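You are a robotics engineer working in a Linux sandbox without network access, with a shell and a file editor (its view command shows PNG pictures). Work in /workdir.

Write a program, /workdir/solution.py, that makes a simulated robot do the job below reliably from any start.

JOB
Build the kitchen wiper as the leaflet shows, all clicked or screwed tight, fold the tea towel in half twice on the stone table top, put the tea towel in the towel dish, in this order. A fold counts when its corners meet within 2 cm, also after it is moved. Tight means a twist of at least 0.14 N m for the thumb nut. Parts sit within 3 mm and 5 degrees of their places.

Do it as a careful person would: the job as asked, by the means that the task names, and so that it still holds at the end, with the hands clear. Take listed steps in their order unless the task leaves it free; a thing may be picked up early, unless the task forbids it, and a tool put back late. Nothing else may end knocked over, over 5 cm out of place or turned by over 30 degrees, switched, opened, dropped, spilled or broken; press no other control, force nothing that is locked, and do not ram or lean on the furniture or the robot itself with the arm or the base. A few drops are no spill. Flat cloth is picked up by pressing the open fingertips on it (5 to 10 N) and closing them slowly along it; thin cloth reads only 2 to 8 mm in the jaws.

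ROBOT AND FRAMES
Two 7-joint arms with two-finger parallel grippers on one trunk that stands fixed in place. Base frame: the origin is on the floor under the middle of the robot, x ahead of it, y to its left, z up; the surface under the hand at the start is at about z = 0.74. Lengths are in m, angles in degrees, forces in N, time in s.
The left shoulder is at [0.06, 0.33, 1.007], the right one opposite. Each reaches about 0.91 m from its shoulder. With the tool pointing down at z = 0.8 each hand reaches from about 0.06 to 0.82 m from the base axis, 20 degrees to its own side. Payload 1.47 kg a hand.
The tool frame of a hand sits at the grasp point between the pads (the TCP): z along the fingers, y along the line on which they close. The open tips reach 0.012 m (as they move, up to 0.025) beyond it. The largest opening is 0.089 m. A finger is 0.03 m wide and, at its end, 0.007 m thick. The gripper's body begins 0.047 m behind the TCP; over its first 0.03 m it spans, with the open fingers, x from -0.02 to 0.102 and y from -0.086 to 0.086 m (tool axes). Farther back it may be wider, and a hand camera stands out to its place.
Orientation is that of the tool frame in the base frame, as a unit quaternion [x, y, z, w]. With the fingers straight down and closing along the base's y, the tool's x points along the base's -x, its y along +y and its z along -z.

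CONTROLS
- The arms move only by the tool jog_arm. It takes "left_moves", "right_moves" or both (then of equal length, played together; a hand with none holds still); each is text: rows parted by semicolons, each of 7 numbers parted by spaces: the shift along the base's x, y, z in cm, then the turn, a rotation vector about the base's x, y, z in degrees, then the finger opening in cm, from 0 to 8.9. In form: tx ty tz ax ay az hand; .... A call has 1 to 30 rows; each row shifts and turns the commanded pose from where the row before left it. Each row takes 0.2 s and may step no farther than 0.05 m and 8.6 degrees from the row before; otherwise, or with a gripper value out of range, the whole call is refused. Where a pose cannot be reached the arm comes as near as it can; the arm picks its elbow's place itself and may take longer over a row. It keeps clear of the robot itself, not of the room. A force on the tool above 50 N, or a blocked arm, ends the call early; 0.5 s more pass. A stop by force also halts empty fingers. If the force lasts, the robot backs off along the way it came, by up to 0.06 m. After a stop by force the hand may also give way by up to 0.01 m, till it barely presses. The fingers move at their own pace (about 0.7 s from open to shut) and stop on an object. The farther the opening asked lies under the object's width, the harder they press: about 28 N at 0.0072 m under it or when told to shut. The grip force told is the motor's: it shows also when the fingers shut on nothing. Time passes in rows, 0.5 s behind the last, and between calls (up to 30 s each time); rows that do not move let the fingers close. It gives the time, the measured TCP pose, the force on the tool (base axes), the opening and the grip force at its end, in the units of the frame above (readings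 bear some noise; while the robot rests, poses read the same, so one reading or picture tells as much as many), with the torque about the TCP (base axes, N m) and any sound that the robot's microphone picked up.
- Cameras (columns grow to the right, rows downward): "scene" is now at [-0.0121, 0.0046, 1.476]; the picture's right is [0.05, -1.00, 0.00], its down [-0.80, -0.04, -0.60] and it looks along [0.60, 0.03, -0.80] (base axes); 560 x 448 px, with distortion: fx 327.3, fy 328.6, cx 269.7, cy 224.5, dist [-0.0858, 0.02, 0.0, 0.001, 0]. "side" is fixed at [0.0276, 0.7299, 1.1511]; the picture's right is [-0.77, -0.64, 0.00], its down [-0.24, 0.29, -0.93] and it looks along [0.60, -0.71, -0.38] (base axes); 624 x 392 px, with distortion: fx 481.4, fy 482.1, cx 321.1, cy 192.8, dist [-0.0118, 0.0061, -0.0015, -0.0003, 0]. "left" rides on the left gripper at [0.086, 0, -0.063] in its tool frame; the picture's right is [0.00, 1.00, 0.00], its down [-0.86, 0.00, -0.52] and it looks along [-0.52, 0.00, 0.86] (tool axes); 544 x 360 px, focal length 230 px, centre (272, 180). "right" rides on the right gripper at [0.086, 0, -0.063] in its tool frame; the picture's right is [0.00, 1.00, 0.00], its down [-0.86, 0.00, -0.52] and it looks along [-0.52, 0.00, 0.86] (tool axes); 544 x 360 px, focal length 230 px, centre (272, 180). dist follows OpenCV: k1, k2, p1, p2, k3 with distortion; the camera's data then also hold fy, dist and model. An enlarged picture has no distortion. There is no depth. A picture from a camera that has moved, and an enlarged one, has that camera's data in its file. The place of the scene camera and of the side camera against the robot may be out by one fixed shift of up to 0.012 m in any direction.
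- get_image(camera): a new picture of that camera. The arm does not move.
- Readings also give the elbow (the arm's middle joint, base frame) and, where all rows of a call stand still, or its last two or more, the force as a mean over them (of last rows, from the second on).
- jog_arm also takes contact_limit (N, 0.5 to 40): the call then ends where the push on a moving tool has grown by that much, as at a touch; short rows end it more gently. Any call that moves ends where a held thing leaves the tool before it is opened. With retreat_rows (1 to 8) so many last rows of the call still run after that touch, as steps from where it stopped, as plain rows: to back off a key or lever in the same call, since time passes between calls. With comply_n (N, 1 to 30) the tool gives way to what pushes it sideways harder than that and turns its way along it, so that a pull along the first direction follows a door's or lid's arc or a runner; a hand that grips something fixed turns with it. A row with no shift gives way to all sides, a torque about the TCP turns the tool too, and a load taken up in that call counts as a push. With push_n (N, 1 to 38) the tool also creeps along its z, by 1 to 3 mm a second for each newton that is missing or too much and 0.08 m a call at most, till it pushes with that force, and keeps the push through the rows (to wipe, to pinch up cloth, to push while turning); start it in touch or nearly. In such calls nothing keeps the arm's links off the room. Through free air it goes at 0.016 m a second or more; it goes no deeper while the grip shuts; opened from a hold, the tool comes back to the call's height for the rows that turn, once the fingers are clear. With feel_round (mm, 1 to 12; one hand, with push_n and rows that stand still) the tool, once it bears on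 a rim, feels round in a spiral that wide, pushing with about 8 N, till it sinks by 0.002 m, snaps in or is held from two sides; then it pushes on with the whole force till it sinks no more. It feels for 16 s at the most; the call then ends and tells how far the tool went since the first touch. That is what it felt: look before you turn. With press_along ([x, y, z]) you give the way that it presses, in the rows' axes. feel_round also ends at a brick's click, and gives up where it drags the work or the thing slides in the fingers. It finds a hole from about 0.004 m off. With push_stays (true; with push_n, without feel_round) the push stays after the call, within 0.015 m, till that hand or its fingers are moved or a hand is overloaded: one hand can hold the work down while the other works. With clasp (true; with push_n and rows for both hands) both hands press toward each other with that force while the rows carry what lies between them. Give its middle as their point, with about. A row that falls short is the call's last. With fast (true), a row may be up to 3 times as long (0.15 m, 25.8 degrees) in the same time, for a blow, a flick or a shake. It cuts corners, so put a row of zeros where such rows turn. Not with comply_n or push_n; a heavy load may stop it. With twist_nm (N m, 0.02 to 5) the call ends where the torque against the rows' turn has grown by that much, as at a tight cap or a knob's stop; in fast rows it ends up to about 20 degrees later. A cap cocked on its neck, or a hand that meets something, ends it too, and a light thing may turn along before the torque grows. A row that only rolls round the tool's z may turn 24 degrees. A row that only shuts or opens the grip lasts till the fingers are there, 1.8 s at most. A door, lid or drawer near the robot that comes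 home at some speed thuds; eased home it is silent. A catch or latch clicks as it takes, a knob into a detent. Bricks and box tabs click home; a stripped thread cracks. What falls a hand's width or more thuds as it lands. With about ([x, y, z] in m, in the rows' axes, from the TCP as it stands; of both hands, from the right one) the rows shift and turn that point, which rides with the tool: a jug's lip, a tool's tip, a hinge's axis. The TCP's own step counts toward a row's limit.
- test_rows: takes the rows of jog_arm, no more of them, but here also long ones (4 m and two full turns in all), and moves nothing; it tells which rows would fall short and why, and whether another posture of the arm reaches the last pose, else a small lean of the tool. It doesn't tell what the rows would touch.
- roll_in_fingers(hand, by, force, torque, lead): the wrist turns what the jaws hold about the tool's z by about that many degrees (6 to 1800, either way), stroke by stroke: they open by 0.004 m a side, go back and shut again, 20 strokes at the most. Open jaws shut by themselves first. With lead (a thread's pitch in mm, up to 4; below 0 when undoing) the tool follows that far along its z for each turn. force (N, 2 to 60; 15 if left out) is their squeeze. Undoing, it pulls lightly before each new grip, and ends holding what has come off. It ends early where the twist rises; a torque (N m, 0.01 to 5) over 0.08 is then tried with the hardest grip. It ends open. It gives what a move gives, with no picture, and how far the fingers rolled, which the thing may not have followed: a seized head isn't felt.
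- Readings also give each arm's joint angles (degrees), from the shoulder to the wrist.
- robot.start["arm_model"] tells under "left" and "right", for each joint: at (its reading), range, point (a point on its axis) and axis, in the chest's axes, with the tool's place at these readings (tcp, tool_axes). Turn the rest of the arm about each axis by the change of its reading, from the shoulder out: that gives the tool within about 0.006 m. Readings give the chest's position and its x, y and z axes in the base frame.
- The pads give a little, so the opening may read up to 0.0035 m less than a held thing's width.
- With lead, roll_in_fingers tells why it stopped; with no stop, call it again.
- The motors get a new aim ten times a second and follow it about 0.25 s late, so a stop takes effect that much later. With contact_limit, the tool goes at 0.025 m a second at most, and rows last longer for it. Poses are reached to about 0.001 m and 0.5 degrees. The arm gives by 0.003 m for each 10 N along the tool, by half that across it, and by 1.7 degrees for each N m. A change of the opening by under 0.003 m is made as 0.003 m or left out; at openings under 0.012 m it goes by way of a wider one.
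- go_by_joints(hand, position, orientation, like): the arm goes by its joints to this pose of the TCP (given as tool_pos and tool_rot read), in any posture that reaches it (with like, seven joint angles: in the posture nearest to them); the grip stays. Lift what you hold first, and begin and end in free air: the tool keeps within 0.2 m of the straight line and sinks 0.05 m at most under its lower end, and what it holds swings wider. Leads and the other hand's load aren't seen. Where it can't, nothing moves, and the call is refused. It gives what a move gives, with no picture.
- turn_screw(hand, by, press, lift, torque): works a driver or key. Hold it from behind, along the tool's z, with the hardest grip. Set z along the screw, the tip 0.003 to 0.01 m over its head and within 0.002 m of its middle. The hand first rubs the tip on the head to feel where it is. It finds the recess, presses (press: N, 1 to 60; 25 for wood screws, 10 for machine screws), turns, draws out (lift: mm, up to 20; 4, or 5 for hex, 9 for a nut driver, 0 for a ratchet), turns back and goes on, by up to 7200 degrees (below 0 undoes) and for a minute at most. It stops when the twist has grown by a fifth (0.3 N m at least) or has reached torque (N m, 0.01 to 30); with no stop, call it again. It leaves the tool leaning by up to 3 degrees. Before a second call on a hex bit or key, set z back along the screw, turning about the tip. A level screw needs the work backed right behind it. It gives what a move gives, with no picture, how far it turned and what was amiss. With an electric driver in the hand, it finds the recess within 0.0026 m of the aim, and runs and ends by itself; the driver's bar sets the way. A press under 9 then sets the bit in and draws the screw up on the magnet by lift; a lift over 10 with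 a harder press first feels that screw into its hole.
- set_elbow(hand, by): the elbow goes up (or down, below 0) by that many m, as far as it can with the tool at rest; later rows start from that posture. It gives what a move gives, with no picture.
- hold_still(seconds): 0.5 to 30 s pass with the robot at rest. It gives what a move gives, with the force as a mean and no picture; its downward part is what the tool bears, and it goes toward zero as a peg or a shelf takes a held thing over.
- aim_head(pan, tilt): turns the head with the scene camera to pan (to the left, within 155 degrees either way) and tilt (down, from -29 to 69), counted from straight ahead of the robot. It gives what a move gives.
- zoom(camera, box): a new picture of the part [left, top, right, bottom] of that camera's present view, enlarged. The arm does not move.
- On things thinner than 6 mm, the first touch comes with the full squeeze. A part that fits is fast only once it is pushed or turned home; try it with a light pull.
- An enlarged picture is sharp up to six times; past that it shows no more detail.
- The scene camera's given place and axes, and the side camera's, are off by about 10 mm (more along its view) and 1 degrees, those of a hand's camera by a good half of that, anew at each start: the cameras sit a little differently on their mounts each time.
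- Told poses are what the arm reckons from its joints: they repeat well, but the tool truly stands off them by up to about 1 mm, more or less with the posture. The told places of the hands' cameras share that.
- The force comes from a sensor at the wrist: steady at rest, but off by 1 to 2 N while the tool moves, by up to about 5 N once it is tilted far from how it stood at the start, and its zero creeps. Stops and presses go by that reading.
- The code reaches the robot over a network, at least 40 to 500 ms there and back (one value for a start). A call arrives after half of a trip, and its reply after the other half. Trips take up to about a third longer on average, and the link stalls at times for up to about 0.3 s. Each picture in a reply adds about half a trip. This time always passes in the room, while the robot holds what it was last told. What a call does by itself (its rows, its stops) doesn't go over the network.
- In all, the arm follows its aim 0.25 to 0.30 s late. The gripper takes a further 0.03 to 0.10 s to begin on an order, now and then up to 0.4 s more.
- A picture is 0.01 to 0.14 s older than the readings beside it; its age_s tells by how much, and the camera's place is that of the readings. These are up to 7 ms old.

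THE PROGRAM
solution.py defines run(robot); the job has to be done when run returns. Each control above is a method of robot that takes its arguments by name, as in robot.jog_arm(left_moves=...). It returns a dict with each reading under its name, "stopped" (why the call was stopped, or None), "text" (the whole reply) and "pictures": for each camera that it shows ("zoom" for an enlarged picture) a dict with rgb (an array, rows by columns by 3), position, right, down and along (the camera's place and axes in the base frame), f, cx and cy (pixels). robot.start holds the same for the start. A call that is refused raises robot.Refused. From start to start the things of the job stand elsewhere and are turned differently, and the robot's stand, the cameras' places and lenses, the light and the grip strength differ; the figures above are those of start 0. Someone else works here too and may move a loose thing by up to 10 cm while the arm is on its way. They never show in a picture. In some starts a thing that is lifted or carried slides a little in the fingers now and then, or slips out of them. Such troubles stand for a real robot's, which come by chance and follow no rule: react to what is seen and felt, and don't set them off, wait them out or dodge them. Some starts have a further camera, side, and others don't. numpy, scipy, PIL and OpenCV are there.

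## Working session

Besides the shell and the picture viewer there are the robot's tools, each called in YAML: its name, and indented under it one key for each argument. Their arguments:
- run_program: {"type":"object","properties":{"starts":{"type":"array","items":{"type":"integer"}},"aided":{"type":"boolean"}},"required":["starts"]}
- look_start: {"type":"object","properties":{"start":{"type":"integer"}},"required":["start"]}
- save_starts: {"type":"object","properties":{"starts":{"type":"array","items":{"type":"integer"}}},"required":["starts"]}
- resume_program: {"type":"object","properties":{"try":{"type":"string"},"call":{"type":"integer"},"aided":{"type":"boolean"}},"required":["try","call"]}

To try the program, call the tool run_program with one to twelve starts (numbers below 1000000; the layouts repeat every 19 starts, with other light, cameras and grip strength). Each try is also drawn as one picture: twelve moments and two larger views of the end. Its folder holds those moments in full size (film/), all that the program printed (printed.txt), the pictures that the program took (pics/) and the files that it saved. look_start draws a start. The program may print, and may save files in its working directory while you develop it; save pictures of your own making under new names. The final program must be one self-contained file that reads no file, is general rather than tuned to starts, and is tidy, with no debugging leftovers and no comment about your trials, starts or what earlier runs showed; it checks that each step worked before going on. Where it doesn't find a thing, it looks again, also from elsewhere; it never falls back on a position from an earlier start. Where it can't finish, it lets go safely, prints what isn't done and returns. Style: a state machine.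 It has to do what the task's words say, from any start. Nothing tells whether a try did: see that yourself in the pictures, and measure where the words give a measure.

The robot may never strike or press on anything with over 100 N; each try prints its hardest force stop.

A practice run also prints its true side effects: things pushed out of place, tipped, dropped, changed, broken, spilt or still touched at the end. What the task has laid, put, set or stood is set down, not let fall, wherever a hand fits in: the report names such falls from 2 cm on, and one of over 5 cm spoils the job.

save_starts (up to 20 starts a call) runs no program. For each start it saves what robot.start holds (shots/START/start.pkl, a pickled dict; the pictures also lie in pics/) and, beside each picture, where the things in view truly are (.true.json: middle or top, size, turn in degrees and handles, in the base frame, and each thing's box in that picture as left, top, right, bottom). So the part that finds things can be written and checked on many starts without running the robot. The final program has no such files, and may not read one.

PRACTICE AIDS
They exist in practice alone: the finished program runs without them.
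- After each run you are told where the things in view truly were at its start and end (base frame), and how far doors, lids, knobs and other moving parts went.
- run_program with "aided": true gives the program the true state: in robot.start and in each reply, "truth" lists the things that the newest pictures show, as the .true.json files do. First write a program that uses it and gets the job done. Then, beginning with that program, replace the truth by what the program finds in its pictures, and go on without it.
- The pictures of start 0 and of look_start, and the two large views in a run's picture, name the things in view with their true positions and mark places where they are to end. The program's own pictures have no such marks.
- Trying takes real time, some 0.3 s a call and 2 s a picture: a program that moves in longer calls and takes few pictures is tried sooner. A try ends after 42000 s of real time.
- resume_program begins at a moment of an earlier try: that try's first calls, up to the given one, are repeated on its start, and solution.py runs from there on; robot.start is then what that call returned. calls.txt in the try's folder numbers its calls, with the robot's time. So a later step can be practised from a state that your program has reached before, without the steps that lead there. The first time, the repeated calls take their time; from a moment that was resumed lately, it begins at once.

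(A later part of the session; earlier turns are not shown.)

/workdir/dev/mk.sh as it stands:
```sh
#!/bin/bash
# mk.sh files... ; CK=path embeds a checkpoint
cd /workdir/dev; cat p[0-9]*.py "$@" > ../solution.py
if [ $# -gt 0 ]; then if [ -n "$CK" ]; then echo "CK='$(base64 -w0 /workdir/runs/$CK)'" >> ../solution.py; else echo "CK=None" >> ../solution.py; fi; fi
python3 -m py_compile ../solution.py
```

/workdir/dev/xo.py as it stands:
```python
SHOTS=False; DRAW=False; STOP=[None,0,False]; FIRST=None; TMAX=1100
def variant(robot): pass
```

```bash
cd /workdir/dev; cat p72_fold.py
```

```text
# ---------------------------------------------------------------- folding the tea towel

CORNER_INSET = 0.02
SHORT_INSET, LONG_INSET = 28, 18  # mm from a corner to a pinch, along the edge
RIDGE_OPENING, RIDGE_PITCH, RIDGE_HEIGHT, RIDGE_INSETS = 0.05, 12, 0.007, (0.014, 0.011, 0.017)
SCOOP_OPENING, SCOOP_BITE, TAIL = 0.04, 0.026, 0.157
DISH_FLOOR, DISH_WALL, OVERHANG, CELL = 0.004, 0.017, 0.085, 0.005
MAX_TOWS, MAX_STROKES, MAX_RIDGES, MAX_SCOOPS = 8, 12, 5, 4
TRIED = np.array([0, 1, 3, 6, 10, 16, 25, 40, 60, 90])


def cells(points):
    """Where points lie in the map of the table."""
    return tuple(np.moveaxis(np.clip((points[..., :2] + (0, 1)) / CELL, 0, (259, 399)).astype(int), -1, 0))


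def lays_from(holds, sides=(-90,), **style):
    """Lays in all directions; `sides` are their courses, counted from the line between the hands."""
    return [Lay(hold, np.zeros(3), hold.line + turn + side, hold.line + turn, **style)
            for hold in holds for turn in np.arange(-180, 180, 15) - wrap(hold.line, 15) for side in sides]


class Folder:
    """Knows how the towel is spread, folded and put away."""

    def __init__(self, hands):
        self.hands, self.bench, self.body = hands, hands.bench, hands.body
        self.fingers = ClothHands(hands)
        self.arm = hands.body.right
        self.place = self.free = None
        self.folds, self.crease = 0, None
        self.tugs = self.tows = self.brushings = self.ridges = self.scoops = self.spreadings = 0
        self.strokes, self.is_tucked = [], False
        self.towed_line, self.lay_open = None, 0.0
        self.chance = np.random.default_rng(0)

    @property
    def cloth(self):
        return self.fingers.cloth

    def views_of(self, place):
        """Pictures of a place from two sides, each taken from as near as the right hand gets."""
        lookouts = []
        for offset in (-0.12, 0.06):
            over = at_height(place, 1.06) + offset * heading(90)
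            beyond = max(0.0, distance(over, self.arm.shoulder) - 0.6)
            azimuth = self.arm.azimuth(over)
            lean = lean_towards(azimuth, min(30.0, beyond / 0.006))
            lookouts.append(tool_frame(over - beyond * heading(azimuth), max(90.0, azimuth + 50), lean))
        return self.hands.tour(self.arm, lookouts)

    def cloth_in(self, views, place):
        """The towel as the views show it round a place, or None."""
        bench = self.bench
        low, high = np.maximum(place[:2] - 0.4, (bench.front - 0.1, -1)), place[:2] + 0.4
        plan = functools.reduce(Plan.take_in, [Plan(view, low, high, CLOTH_Z + 2 * MM * self.folds, MM, bench.blinds) for view in views])
        dark = plan.under(bench.dish.frame.world(1.3 * DISH_SOLID))
        dark[:max(0, round((bench.front - low[0]) / MM))] = True
        patches = blobs(towel_mask(plan, dark) & plan.seen, 0.005 / MM ** 2)
        return Cloth(plan, max(patches, key=np.sum)) if patches else None

    def look(self):
        """Find the towel where it was left, or else anywhere on the table."""
        bench = self.bench
        middle = bench.front + 0.2
        places = [bench.towel.mean(axis=0) if self.place is None else self.place,
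                  *(np.array([middle, y, TABLE_Z]) for y in (0.0, -0.35, 0.2))]
        for place in places:
            for _ in range(3):
                cloth = self.cloth_in(self.views_of(place), place)
                if cloth and distance(cloth.middle, place) < (0.12 if cloth.is_all_seen else 0.02):
                    self.fingers.false_alarm &= distance(cloth.middle, place) < 0.004
                    self.fingers.cloth, self.place = cloth, cloth.middle
                    self.map_table()
                    seen(self.body, cloth)
                    return
                if cloth is None:
                    break
                place = cloth.middle
        raise Lost("the tea towel was not found")

    def find_dish(self):
        self.bench.dish = find_dish(self.views_of(self.bench.dish.middle), self.bench)

    def map_table(self):
        """Note what the hands have to keep clear of, and where there is room for cloth."""
        leaflet, free = self.bench.leaflet, np.ones((260, 400), bool)
        self.fingers.obstacles = self.bench.obstacles(towel=False)
        free[cells(np.vstack([self.fingers.obstacles, leaflet.sheet(60, 45) + 0.05 * leaflet.foot.axes[:, 0]]))] = False
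        self.free = ndimage.distance_transform_edt(free) > 0.03 / CELL

    def has_room(self, points, overhang=np.inf):
        """For each row of points, whether cloth can lie on all of them."""
        x, y = points[..., 0], points[..., 1]
        return (self.free[cells(points)] & (x > self.bench.front - overhang) & (y < self.bench.left_end)).all(axis=-1)

    def best_lay(self, kinds, width, best_course=None):
        """The cheapest way to lay the towel on a free place; `kinds` are the lays to choose from, wherever they end."""
        ends = np.stack(np.meshgrid(self.bench.front + np.arange(0.03, 0.5, 0.015), np.arange(-0.3, 0.3, 0.03),
                                    TABLE_Z + LANDING), axis=-1).reshape(-1, 3)
        lays = []
        for kind in kinds:
            prints = kind.footprint(width) - kind.end + ends[:, None]
            costs = (self.middle_cost(prints) + abs(kind.line - kind.hold.line) / 180 + sum(pinch.cost for pinch in kind.hold.pinches) / 3
                     + (0 if best_course is None else abs(wrap(kind.course - best_course)) / 30))
            usable = np.flatnonzero(self.has_room(prints, OVERHANG * kind.unrolls) & replace(kind, end=ends).may_reach())
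            lays += [(costs[index], replace(kind, end=ends[index])) for index in usable[np.argsort(costs[usable])][TRIED[TRIED < len(usable)]]]
        for count, (_, lay) in enumerate(sorted(lays, key=lambda option: option[0])):
            stages = lay.stages(lay.hold.span)
            if (all(self.fingers.is_passable(lay.hold.way(*part)) for part in (stages[-1:], stages[:1], stages, lay.lift))
                    and (not lay.unrolls or lay.lands_upright())
                    and all(self.fingers.can_come(arm, lay.hold.poses(stages[-1])) for arm in lay.hold.arms)):
                log("  lay", lay.end, round(lay.course), round(lay.line - lay.hold.line), "tried", count)
                self.place = lay.footprint(width).mean(axis=0)
                self.tugs = self.tows = self.brushings = 0
                self.strokes, self.is_tucked = [], False
                self.towed_line, self.lay_open = None, self.cloth.lies_open
                return lay
        return None

    def middle_cost(self, prints):
        """How far each footprint is from where both hands reach it well."""
        middles = prints.mean(axis=1)
        farthest = np.maximum(prints[..., 0].max(axis=1) - 0.68, 0)
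        nearest = np.maximum(max(0.33, self.bench.front + 0.03) - prints[..., 0].min(axis=1), 0)
        return np.hypot(middles[:, 0] - 0.52, middles[:, 1]) / 0.15 + farthest / 0.06 + nearest / 0.04

    def pinch_places(self, edge):
        """For both ends of an edge: the nearest place on the outline with room to pinch, the pinch's tip and its ridge."""
        cloth, places = self.cloth, []
        for corner, way in zip(edge.ends, (1, -1)):
            for inset in range(SHORT_INSET if edge.is_short else LONG_INSET, 65, 5):
                index = (corner.index + way * inset) % len(cloth.outline)
                along = fitted_line(cloth.along(index, -12 * way, 25 * way))[1] * way
                frame = Frame.level(cloth.outline[index], bearing(along))
                if cloth.plan.sample(cloth.mask, frame.world(block((-11, 0, 11), (6, 30, FLAP / MM + 24), (0,)))).all():
                    break
            places.append((index, frame.world([0, FLAP, 0]), frame.yaw))
        return list(zip(*places))

    def spread(self, edge):
        """Hang the towel from the ends of an edge and draw it flat onto the table; returns whether the hands can."""
        places, tips, ridges = self.pinch_places(edge)
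        slack = 0.003 + edge.is_whole * np.clip(edge.length - edge.seen_length, 0.0, 0.025)
        holds = [Hold(list(pair), bearing(tips[1] - tips[0]), self.cloth.length_between(*places), edge.depth - FLAP - PINCH_OPENING / 2, slack)
                 for pair in self.fingers.pairs(tips, ridges)]
        kinds = lays_from(holds, outside=max(self.bench.front - 0.06, 0.195))
        lay = self.best_lay([kind for kind in kinds if abs(wrap(kind.course)) < 35], edge.seen_length, 0)
        if lay:
            self.spreadings += 1
            self.fingers.take(lay.hold)
            self.fingers.hang_and_lay(lay)
            self.fingers.unpinch(lay.hold.arms, PINCH_OPENING, lay.unrolling)
        return bool(lay)

    def tug(self, edge):
        """Pull at one end of a whole edge that falls short, and at the other one the next time; returns whether it did."""
        if not edge.is_whole or edge.length - edge.seen_length < 0.012 or self.tugs >= 2 or self.cloth.lies_open > 0.8:
            return False
        self.tugs += 1
        corner = edge.ends[self.tugs % 2]
        start = corner.inside(0.022)
        end = start - 0.08 * (corner.backward if self.tugs % 2 else corner.onward)
        log("  tug", start, end)
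        return self.has_room(self.cloth.outline + end - start) and self.fingers.slide((start, end), thickness=0.03)

    @property
    def overhangs(self):
        return self.cloth.outline[:, 0].min() < self.bench.front + 0.003

    def tow_strokes(self):
        """Ways to draw the towel by a point near its border: start, end, and the turn by which it swings in behind."""
        cloth, strokes = self.cloth, []
        points = [*cloth.outline[::70], *(bend.pos for bend in cloth.bends)]
        for point, angle, length in itertools.product(points, range(-90, 91, 18), (0.06, 0.1, 0.15, 0.21, 0.28)):
            start = point + 0.035 * unit(cloth.middle - point)
            lever = distance(start, cloth.middle)
            fading = math.exp(-length * lever / (lever ** 2 + 0.15 * cloth.area))
            turn = angle - 2 * math.degrees(math.atan(fading * math.tan(math.radians(angle / 2))))
            strokes.append((start, start + length * heading(bearing(start - cloth.middle) + angle), turn))
        return strokes

    def tow_troubles(self, tows, overhang):
        """What each tow costs by itself. A tow is its start and its end, and the two places and the outline after it."""
        strokes, places, outlines = np.split(tows, (2, 4), axis=1)
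        reaches = np.array([np.hypot(*(strokes - arm.shoulder).T[:2]) for arm in self.body.arms])
        possible = (abs(reaches - 0.5) < 0.27).all(axis=1).any(axis=0) & self.has_room(strokes, -0.005) & self.has_room(outlines)
        nearest = np.minimum(outlines[..., 0].min(axis=1) + overhang, places[..., 0].min(axis=1))
        return (0.02 + 0.15 * np.linalg.norm(strokes[:, 1] - strokes[:, 0], axis=1)
                + 3 * np.maximum(self.bench.front + 0.025 - nearest, 0) + ~possible)

    def strains(self, places, to_spread):
        """How far each pair of places is from where the hands pinch them with ease."""
        left, right = (np.maximum(abs(np.hypot(*(places - arm.shoulder).T[:2]) - 0.5) - 0.17, 0) for arm in self.body.arms)
        strains = right[0] + left[1] if to_spread else np.minimum(right[0] + left[1], left[0] + right[1])
        skews = abs(wrap(np.degrees(np.arctan2(*(places[:, 1] - places[:, 0]).T[:2])), 360 if to_spread else 180))
        return 2 * strains + 0.3 * abs(places[..., 1].mean(axis=1)) + np.maximum(skews - 30, 0) / 300

    def tow(self, places, to_spread=False):
        """Draw the towel to where the hands, side by side, can pinch two places on it; returns whether it did.

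        To be spread it needs the first place on the right, and it may hang a little over the table's edge.
        Each stroke is judged together with the best one that could follow it. Few are spent on a towel that lies well.
        """
        if self.tows >= MAX_TOWS:
            return False
        cloth, strokes = self.cloth, self.tow_strokes()
        outline = np.vstack([cloth.outline[::40], *(bend.pos for bend in cloth.bends)])
        hanging = outline[:, 0] < self.bench.front + 0.003
        outline[hanging, 0] -= min(OVERHANG, (TOWEL_WIDTH * TOWEL_LENGTH - cloth.area) / (0.04 * hanging.sum() + 0.01))
        overhang = OVERHANG * (to_spread and cloth.lies_open > 0.75)
        moves = [Frame.level(end, turn) @ Frame.level(-start) for start, end, turn in strokes]
        tows = np.array([[start, end, *move.world(np.vstack([places, outline]))] for (start, end, _), move in zip(strokes, moves)])
        troubles, rests = self.tow_troubles(tows, overhang), self.strains(tows[:, 2:4], to_spread)
        strain, = self.strains(np.array([places]), to_spread)
        for index in np.flatnonzero(troubles < 0.5):
            later = moves[index].world(tows[::2])
            rests[index] = min(rests[index], 0.03 + np.min(self.tow_troubles(later, overhang) + self.strains(later[:, 2:4], to_spread)))
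        for index in np.argsort(troubles + rests)[:400]:
            if self.fingers.slide(strokes[index], thickness=0.012 if cloth.lies_open > 0.8 else 0.04):
                log("  tow", *strokes[index], round(troubles[index], 3), round(rests[index], 3))
                self.tows += 1 if strain > 0.04 or self.overhangs else MAX_TOWS / 2
                self.place = moves[index].world(cloth.middle)
                self.towed_line = bearing(tows[index, 3] - tows[index, 2]) if to_spread else None
                return True
        return False

    def lift_out(self):
        """Lift the towel by any point well inside its outline, and lay it down anew on the free table."""
        cloth, fingers, self.folds = self.cloth, self.fingers, 0
        depths = ndimage.distance_transform_edt(cloth.mask)
        points = self.chance.permutation(cloth.plan.points(depths > min(45, 0.8 * depths.max())))[:12]
        fingers.obstacles = fingers.obstacles[~self.over_dish(fingers.obstacles, -DISH_WALL)]
        for point, ridge in zip(points, self.chance.uniform(0, 180, len(points))):
            holds = [Hold([pinch], ridge, 0.0, 0.3) for arm in self.body.arms
                     for pinch in fingers.pinches(arm, point, ridge, z=CLOTH_Z + DISH_FLOOR)]
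            lay = self.best_lay(lays_from(holds), 0.18)
            if lay:
                fingers.take(lay.hold)
                fingers.hang_and_lay(lay)
                return fingers.release()
        raise Setback("no hand can get at the tea towel")

    def appeal(self, edge):
        """An edge's merit: more if the towel was towed for it, and less at the far side if spreading from there was in vain.

        The longer the spreading takes, the more is left to chance.
        """
        merit = edge.merit * (1 + self.chance.random() * max(0, self.spreadings - 2) / 8)
        if self.towed_line is not None:
            return merit * (2.0 if abs(wrap(edge.line - self.towed_line)) < 30 else 1.0)
        return merit * (0.4 if abs(wrap(edge.line - 90)) < 35 and abs(self.cloth.lies_open - self.lay_open) < 0.03 else 1.0)

    def open_up(self):
        """Do the most promising thing to get the crumpled towel open."""
        merits = {edge: self.appeal(edge) for edge in self.cloth.edges}
        edges = sorted(merits, key=merits.get, reverse=True)
        log("  edges", [(round(float(edge.merit), 2), edge.is_short, round(float(edge.seen_length), 3)) for edge in edges])
        good = [edge for edge in edges if merits[edge] > 0.9 * merits[edges[0]]]
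        if not (edges and (self.tug(edges[0]) or any(map(self.spread, good)) or self.tow(self.pinch_places(edges[0])[1], True)
                           or any(map(self.spread, edges[len(good):30])))):
            self.lift_out()

    def brush_corner(self):
        """Brush out a corner whose tip is turned in; returns whether a hand can."""
        ears = self.cloth.dog_ears
        tip, inwards = ears[self.brushings % len(ears)]
        self.brushings += 1
        log("  brushed", tip)
        return self.fingers.brush(tip + 0.055 * inwards, tip + 0.006 * inwards)

    def slack_lines(self, corners):
        """The edges and diagonals of the spread towel that fall short, worst first, and by how much."""
        lines = [(index, (index + 1) % 4, *((TOWEL_WIDTH, 0.003) if corner.way == 1 else (TOWEL_LENGTH, 0.005)))
                 for index, corner in enumerate(corners)]
        lines += [(index, index + 2, math.hypot(TOWEL_WIDTH, TOWEL_LENGTH), 0.009) for index in (0, 1)]
        slacks = [((first, second), length - distance(corners[first].pos, corners[second].pos), allowed)
                  for first, second, length, allowed in lines]
        log("  slack", [round(1000 * slack, 1) for _, slack, _ in slacks], [round(float(corner.merit), 2) for corner in corners])
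        lenience = 1 + min(len(self.strokes), 4) / 3
        return {ends: slack for ends, slack, allowed in sorted(slacks, key=lambda line: line[2] - line[1]) if slack > lenience * allowed}

    def tauten(self, corners, line, slacks):
        """Slide two corners apart until the cloth between them is taut; the one that lies farther in goes farther."""
        blames = np.array([0.004 + sum(slack for other, slack in slacks.items() if end in other and other != line) for end in line])
        strokes = []
        for (corner, other), share in zip(itertools.permutations([corners[end] for end in line]), blames / blames.sum()):
            start = corner.inside(CORNER_INSET)
            strokes.append((start, start + (share * slacks[line] + 0.003) * unit(corner.pos - other.pos)))
        return self.fingers.slide(*strokes)

    def smooth(self):
        """Tauten the slackest line of the spread towel; returns whether it has one that the hands get at."""
        corners = self.cloth.rectangle()
        slacks = self.slack_lines(corners)
        for line, slack in slacks.items():
            if self.tauten(corners, line, slacks):
                log("  tautened", line)
                self.strokes.append((line, slack))
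                return True
        return False

    def can_be_smoothed(self):
        """Whether strokes may get the towel flat. A line that stays short when it is pulled has a corner turned in."""
        may_be_open = self.overhangs and self.towed_line is None and not self.tugs
        if self.cloth.lies_open < (0.65 if self.strokes or may_be_open else 0.8) or len(self.strokes) >= MAX_STROKES:
            return False
        corners = self.cloth.rectangle()
        slacks = self.slack_lines(corners)
        self.is_tucked |= any(slacks.get(line, 0.0) > max(before - 0.005, 0.012) for line, before in self.strokes[-1:])
        return not self.is_tucked and (may_be_open or all(corner.merit for corner in corners))

    def lies_flat(self):
        corners = self.cloth.rectangle()
        return all(corner.merit for corner in corners) and max(self.slack_lines(corners).values(), default=0.0) < 0.01

    def crease_places(self, inset):
        """The places on the spread towel's long middle line at this distance from its short edges, and the line's bearings."""
        corners = self.cloth.rectangle()
        chords = [(first.pos, second.pos) for first, second in zip(corners, corners[1:] + corners[:1]) if first.way == 1]
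        return ([(first + second) / 2 + inset * left_of(unit(second - first)) for first, second in chords],
                [bearing(second - first) + 90 for first, second in chords])

    def fold_lengthwise(self):
        """Lift the towel by its long middle line and lay it down doubled; returns whether the hands can."""
        for inset in (0.024, 0.045):
            tips, ridges = self.crease_places(inset)
            holds = [Hold(list(pair), bearing(tips[1] - tips[0]), TOWEL_LENGTH - 2 * inset, (TOWEL_WIDTH - PINCH_OPENING) / 2)
                     for pair in self.fingers.pairs(tips, ridges)]
            lay = self.best_lay(lays_from(holds, (-90, 90), tilt=45), TOWEL_LENGTH, 180)
            if lay:
                self.fingers.take(lay.hold)
                self.fingers.hang_and_lay(lay)
                self.fingers.release()
                self.folds, self.crease, self.ridges = 1, lay.course, 0
                return True
        return False

    def excess(self):
        """How much wider than a neatly folded towel the outline is; infinite if it has another shape."""
        box = self.cloth.box(self.crease)
        sides = np.linalg.norm(np.roll(box, -1, axis=0) - box, axis=1)
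        log("  size", sides * 1000)
        widths, lengths = (sides[1::2], sides[::2]) if self.folds == 1 else (sides[::2], sides[1::2])
        if np.all(abs(lengths - TOWEL_LENGTH / self.folds + 0.006) < 0.018 * self.folds) and widths.min() > 0.11:
            return widths.max() - TOWEL_WIDTH / 2
        return np.inf

    def over_dish(self, points, margin=0.0):
        """For each point, whether it lies within the dish's rim or within a margin round it."""
        return inside_convex(DISH_SOLID[hull_order(DISH_SOLID[:, :2]), :2], self.bench.dish.frame.local(points)[:, :2], margin)

    @property
    def share_in_dish(self):
        return self.over_dish(self.cloth.outline).mean()

    def best_haul(self, grips, goals, height):
        """The best way to haul the towel to the first goal that allows it; a goal is an end and a course."""
        for (end, course), tilt in itertools.product(goals, HANG_TILTS):
            hauls = [Haul(Hold([pinch], pinch.yaw, 0.0, TAIL), self.bench.front - 0.04, end, course, line, height, tilt)
                     for pinch in grips for line in course + np.arange(-450, 631, 180) if abs(line - pinch.yaw) < 200]
            hauls = [haul for haul in hauls if self.fingers.is_passable(haul.way)]
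            if hauls:
                haul = min(hauls, key=lambda haul: haul.cost)
                log("  haul", end, round(course), round(haul.hold.line), round(haul.line), round(haul.cost), "tilt", tilt)
                return haul
        self.folds = 0
        raise Setback("the hand cannot draw the towel over the table's edge")

    def haul_onto_table(self, grips):
        obstacles = self.bench.obstacles(sheet=False, towel=False)
        ends = np.array([(self.bench.front + 0.21, y, TABLE_Z + TUFT_HEIGHT) for y in (-0.1, -0.05, -0.15, 0, -0.2, 0.05, 0.1)])
        taken = intrudes(obstacles, ends, 0, [block((-220, 40), (-95, 95), (0,))])
        return self.best_haul(grips, [(end, 0.0) for end in ends[~taken]], 0.035)

    def haul(self, haul):
        self.place = haul.end - 0.07 * heading(haul.course)
        self.fingers.hang_and_haul(haul)
        self.fingers.release()
        self.folds, self.crease = 2, haul.course

    def check_ridge(self, thickest):
        """Both layers have to be between the fingers; any other ridge is smoothed out again."""
        if not 0.003 < self.arm.width < thickest:
            self.fingers.unpinch([self.arm], RIDGE_OPENING)
            raise Lost("the fingers did not catch both layers of the towel evenly")

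    def fold_crosswise(self):
        """Gather a ridge across the doubled towel, lift the towel by it and haul it onto the table."""
        fingers = self.fingers
        _, _, first, second = self.cloth.box(self.crease)
        middle, inwards = (first + second) / 2, left_of(unit(first - second))
        crease = self.cloth.border(middle - 0.06 * inwards, -inwards)
        inset = RIDGE_INSETS[self.ridges % len(RIDGE_INSETS)]
        pinches = {pinch.yaw: pinch for pinch in
                   fingers.pinches(self.arm, crease + inset * inwards, bearing(inwards), (RIDGE_PITCH,), RIDGE_OPENING)}
        tip = at_height((crease + middle) / 2, TABLE_Z + RIDGE_HEIGHT)
        haul = self.haul_onto_table([replace(pinch, tip=tip, pitch=0.0) for pinch in pinches.values()])
        pinch, (grip,) = pinches[haul.hold.line], haul.hold.pinches
        fingers.hover(self.arm, pinch.pose, pinch.opening, alone=True)
        self.ridges += 1
        fingers.gather(pinch, 10)
        self.check_ridge(0.012)
        self.arm.stay(opening=RIDGE_OPENING)
        self.arm.move(self.arm.aim.raised(0.03))
        fingers.grip_ridge(grip)
        self.check_ridge(0.008)
        shot(self.body, "gripped")
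        self.scoops = 0
        self.haul(haul)

    def stow(self):
        """Scoop the twice folded towel up by its last crease, and haul it from the table's edge over the rim into the dish."""
        box, dish = self.cloth.box(self.crease + 180), self.bench.dish.frame
        first, second = (box[end] + (TOWEL_LENGTH / 2 - SCOOP_BITE) * unit(box[3 - end] - box[end]) for end in (0, 1))
        tip, ridge = (first + second) / 2, bearing(second - first)
        grips = self.fingers.pinches(self.arm, tip, ridge, opening=SCOOP_OPENING, z=TABLE_Z + 0.006)
        courses = np.clip(wrap(dish.yaw, 180) / 2, -15, 15) + np.array([0, 6, -6, 12, -12])
        goals = [(dish.pos + 0.07 * heading(course) + (TUFT_HEIGHT + DISH_FLOOR) * UP, course) for course in courses]
        self.fingers.obstacles = self.bench.obstacles(self.bench.dish, towel=False)
        haul = self.best_haul(grips, goals, 0.07)
        self.scoops += 1
        self.fingers.scoop(haul.hold.pinches[0], ridge + 90)
        gaps(self.body, "scooped", haul)
        self.haul(haul)
```

```bash
cd /workdir/dev; ./mk.sh xdev.py xj.py xo.py; mkdir -p old12; cp p*.py old12/; nproc
```

```text
2
```

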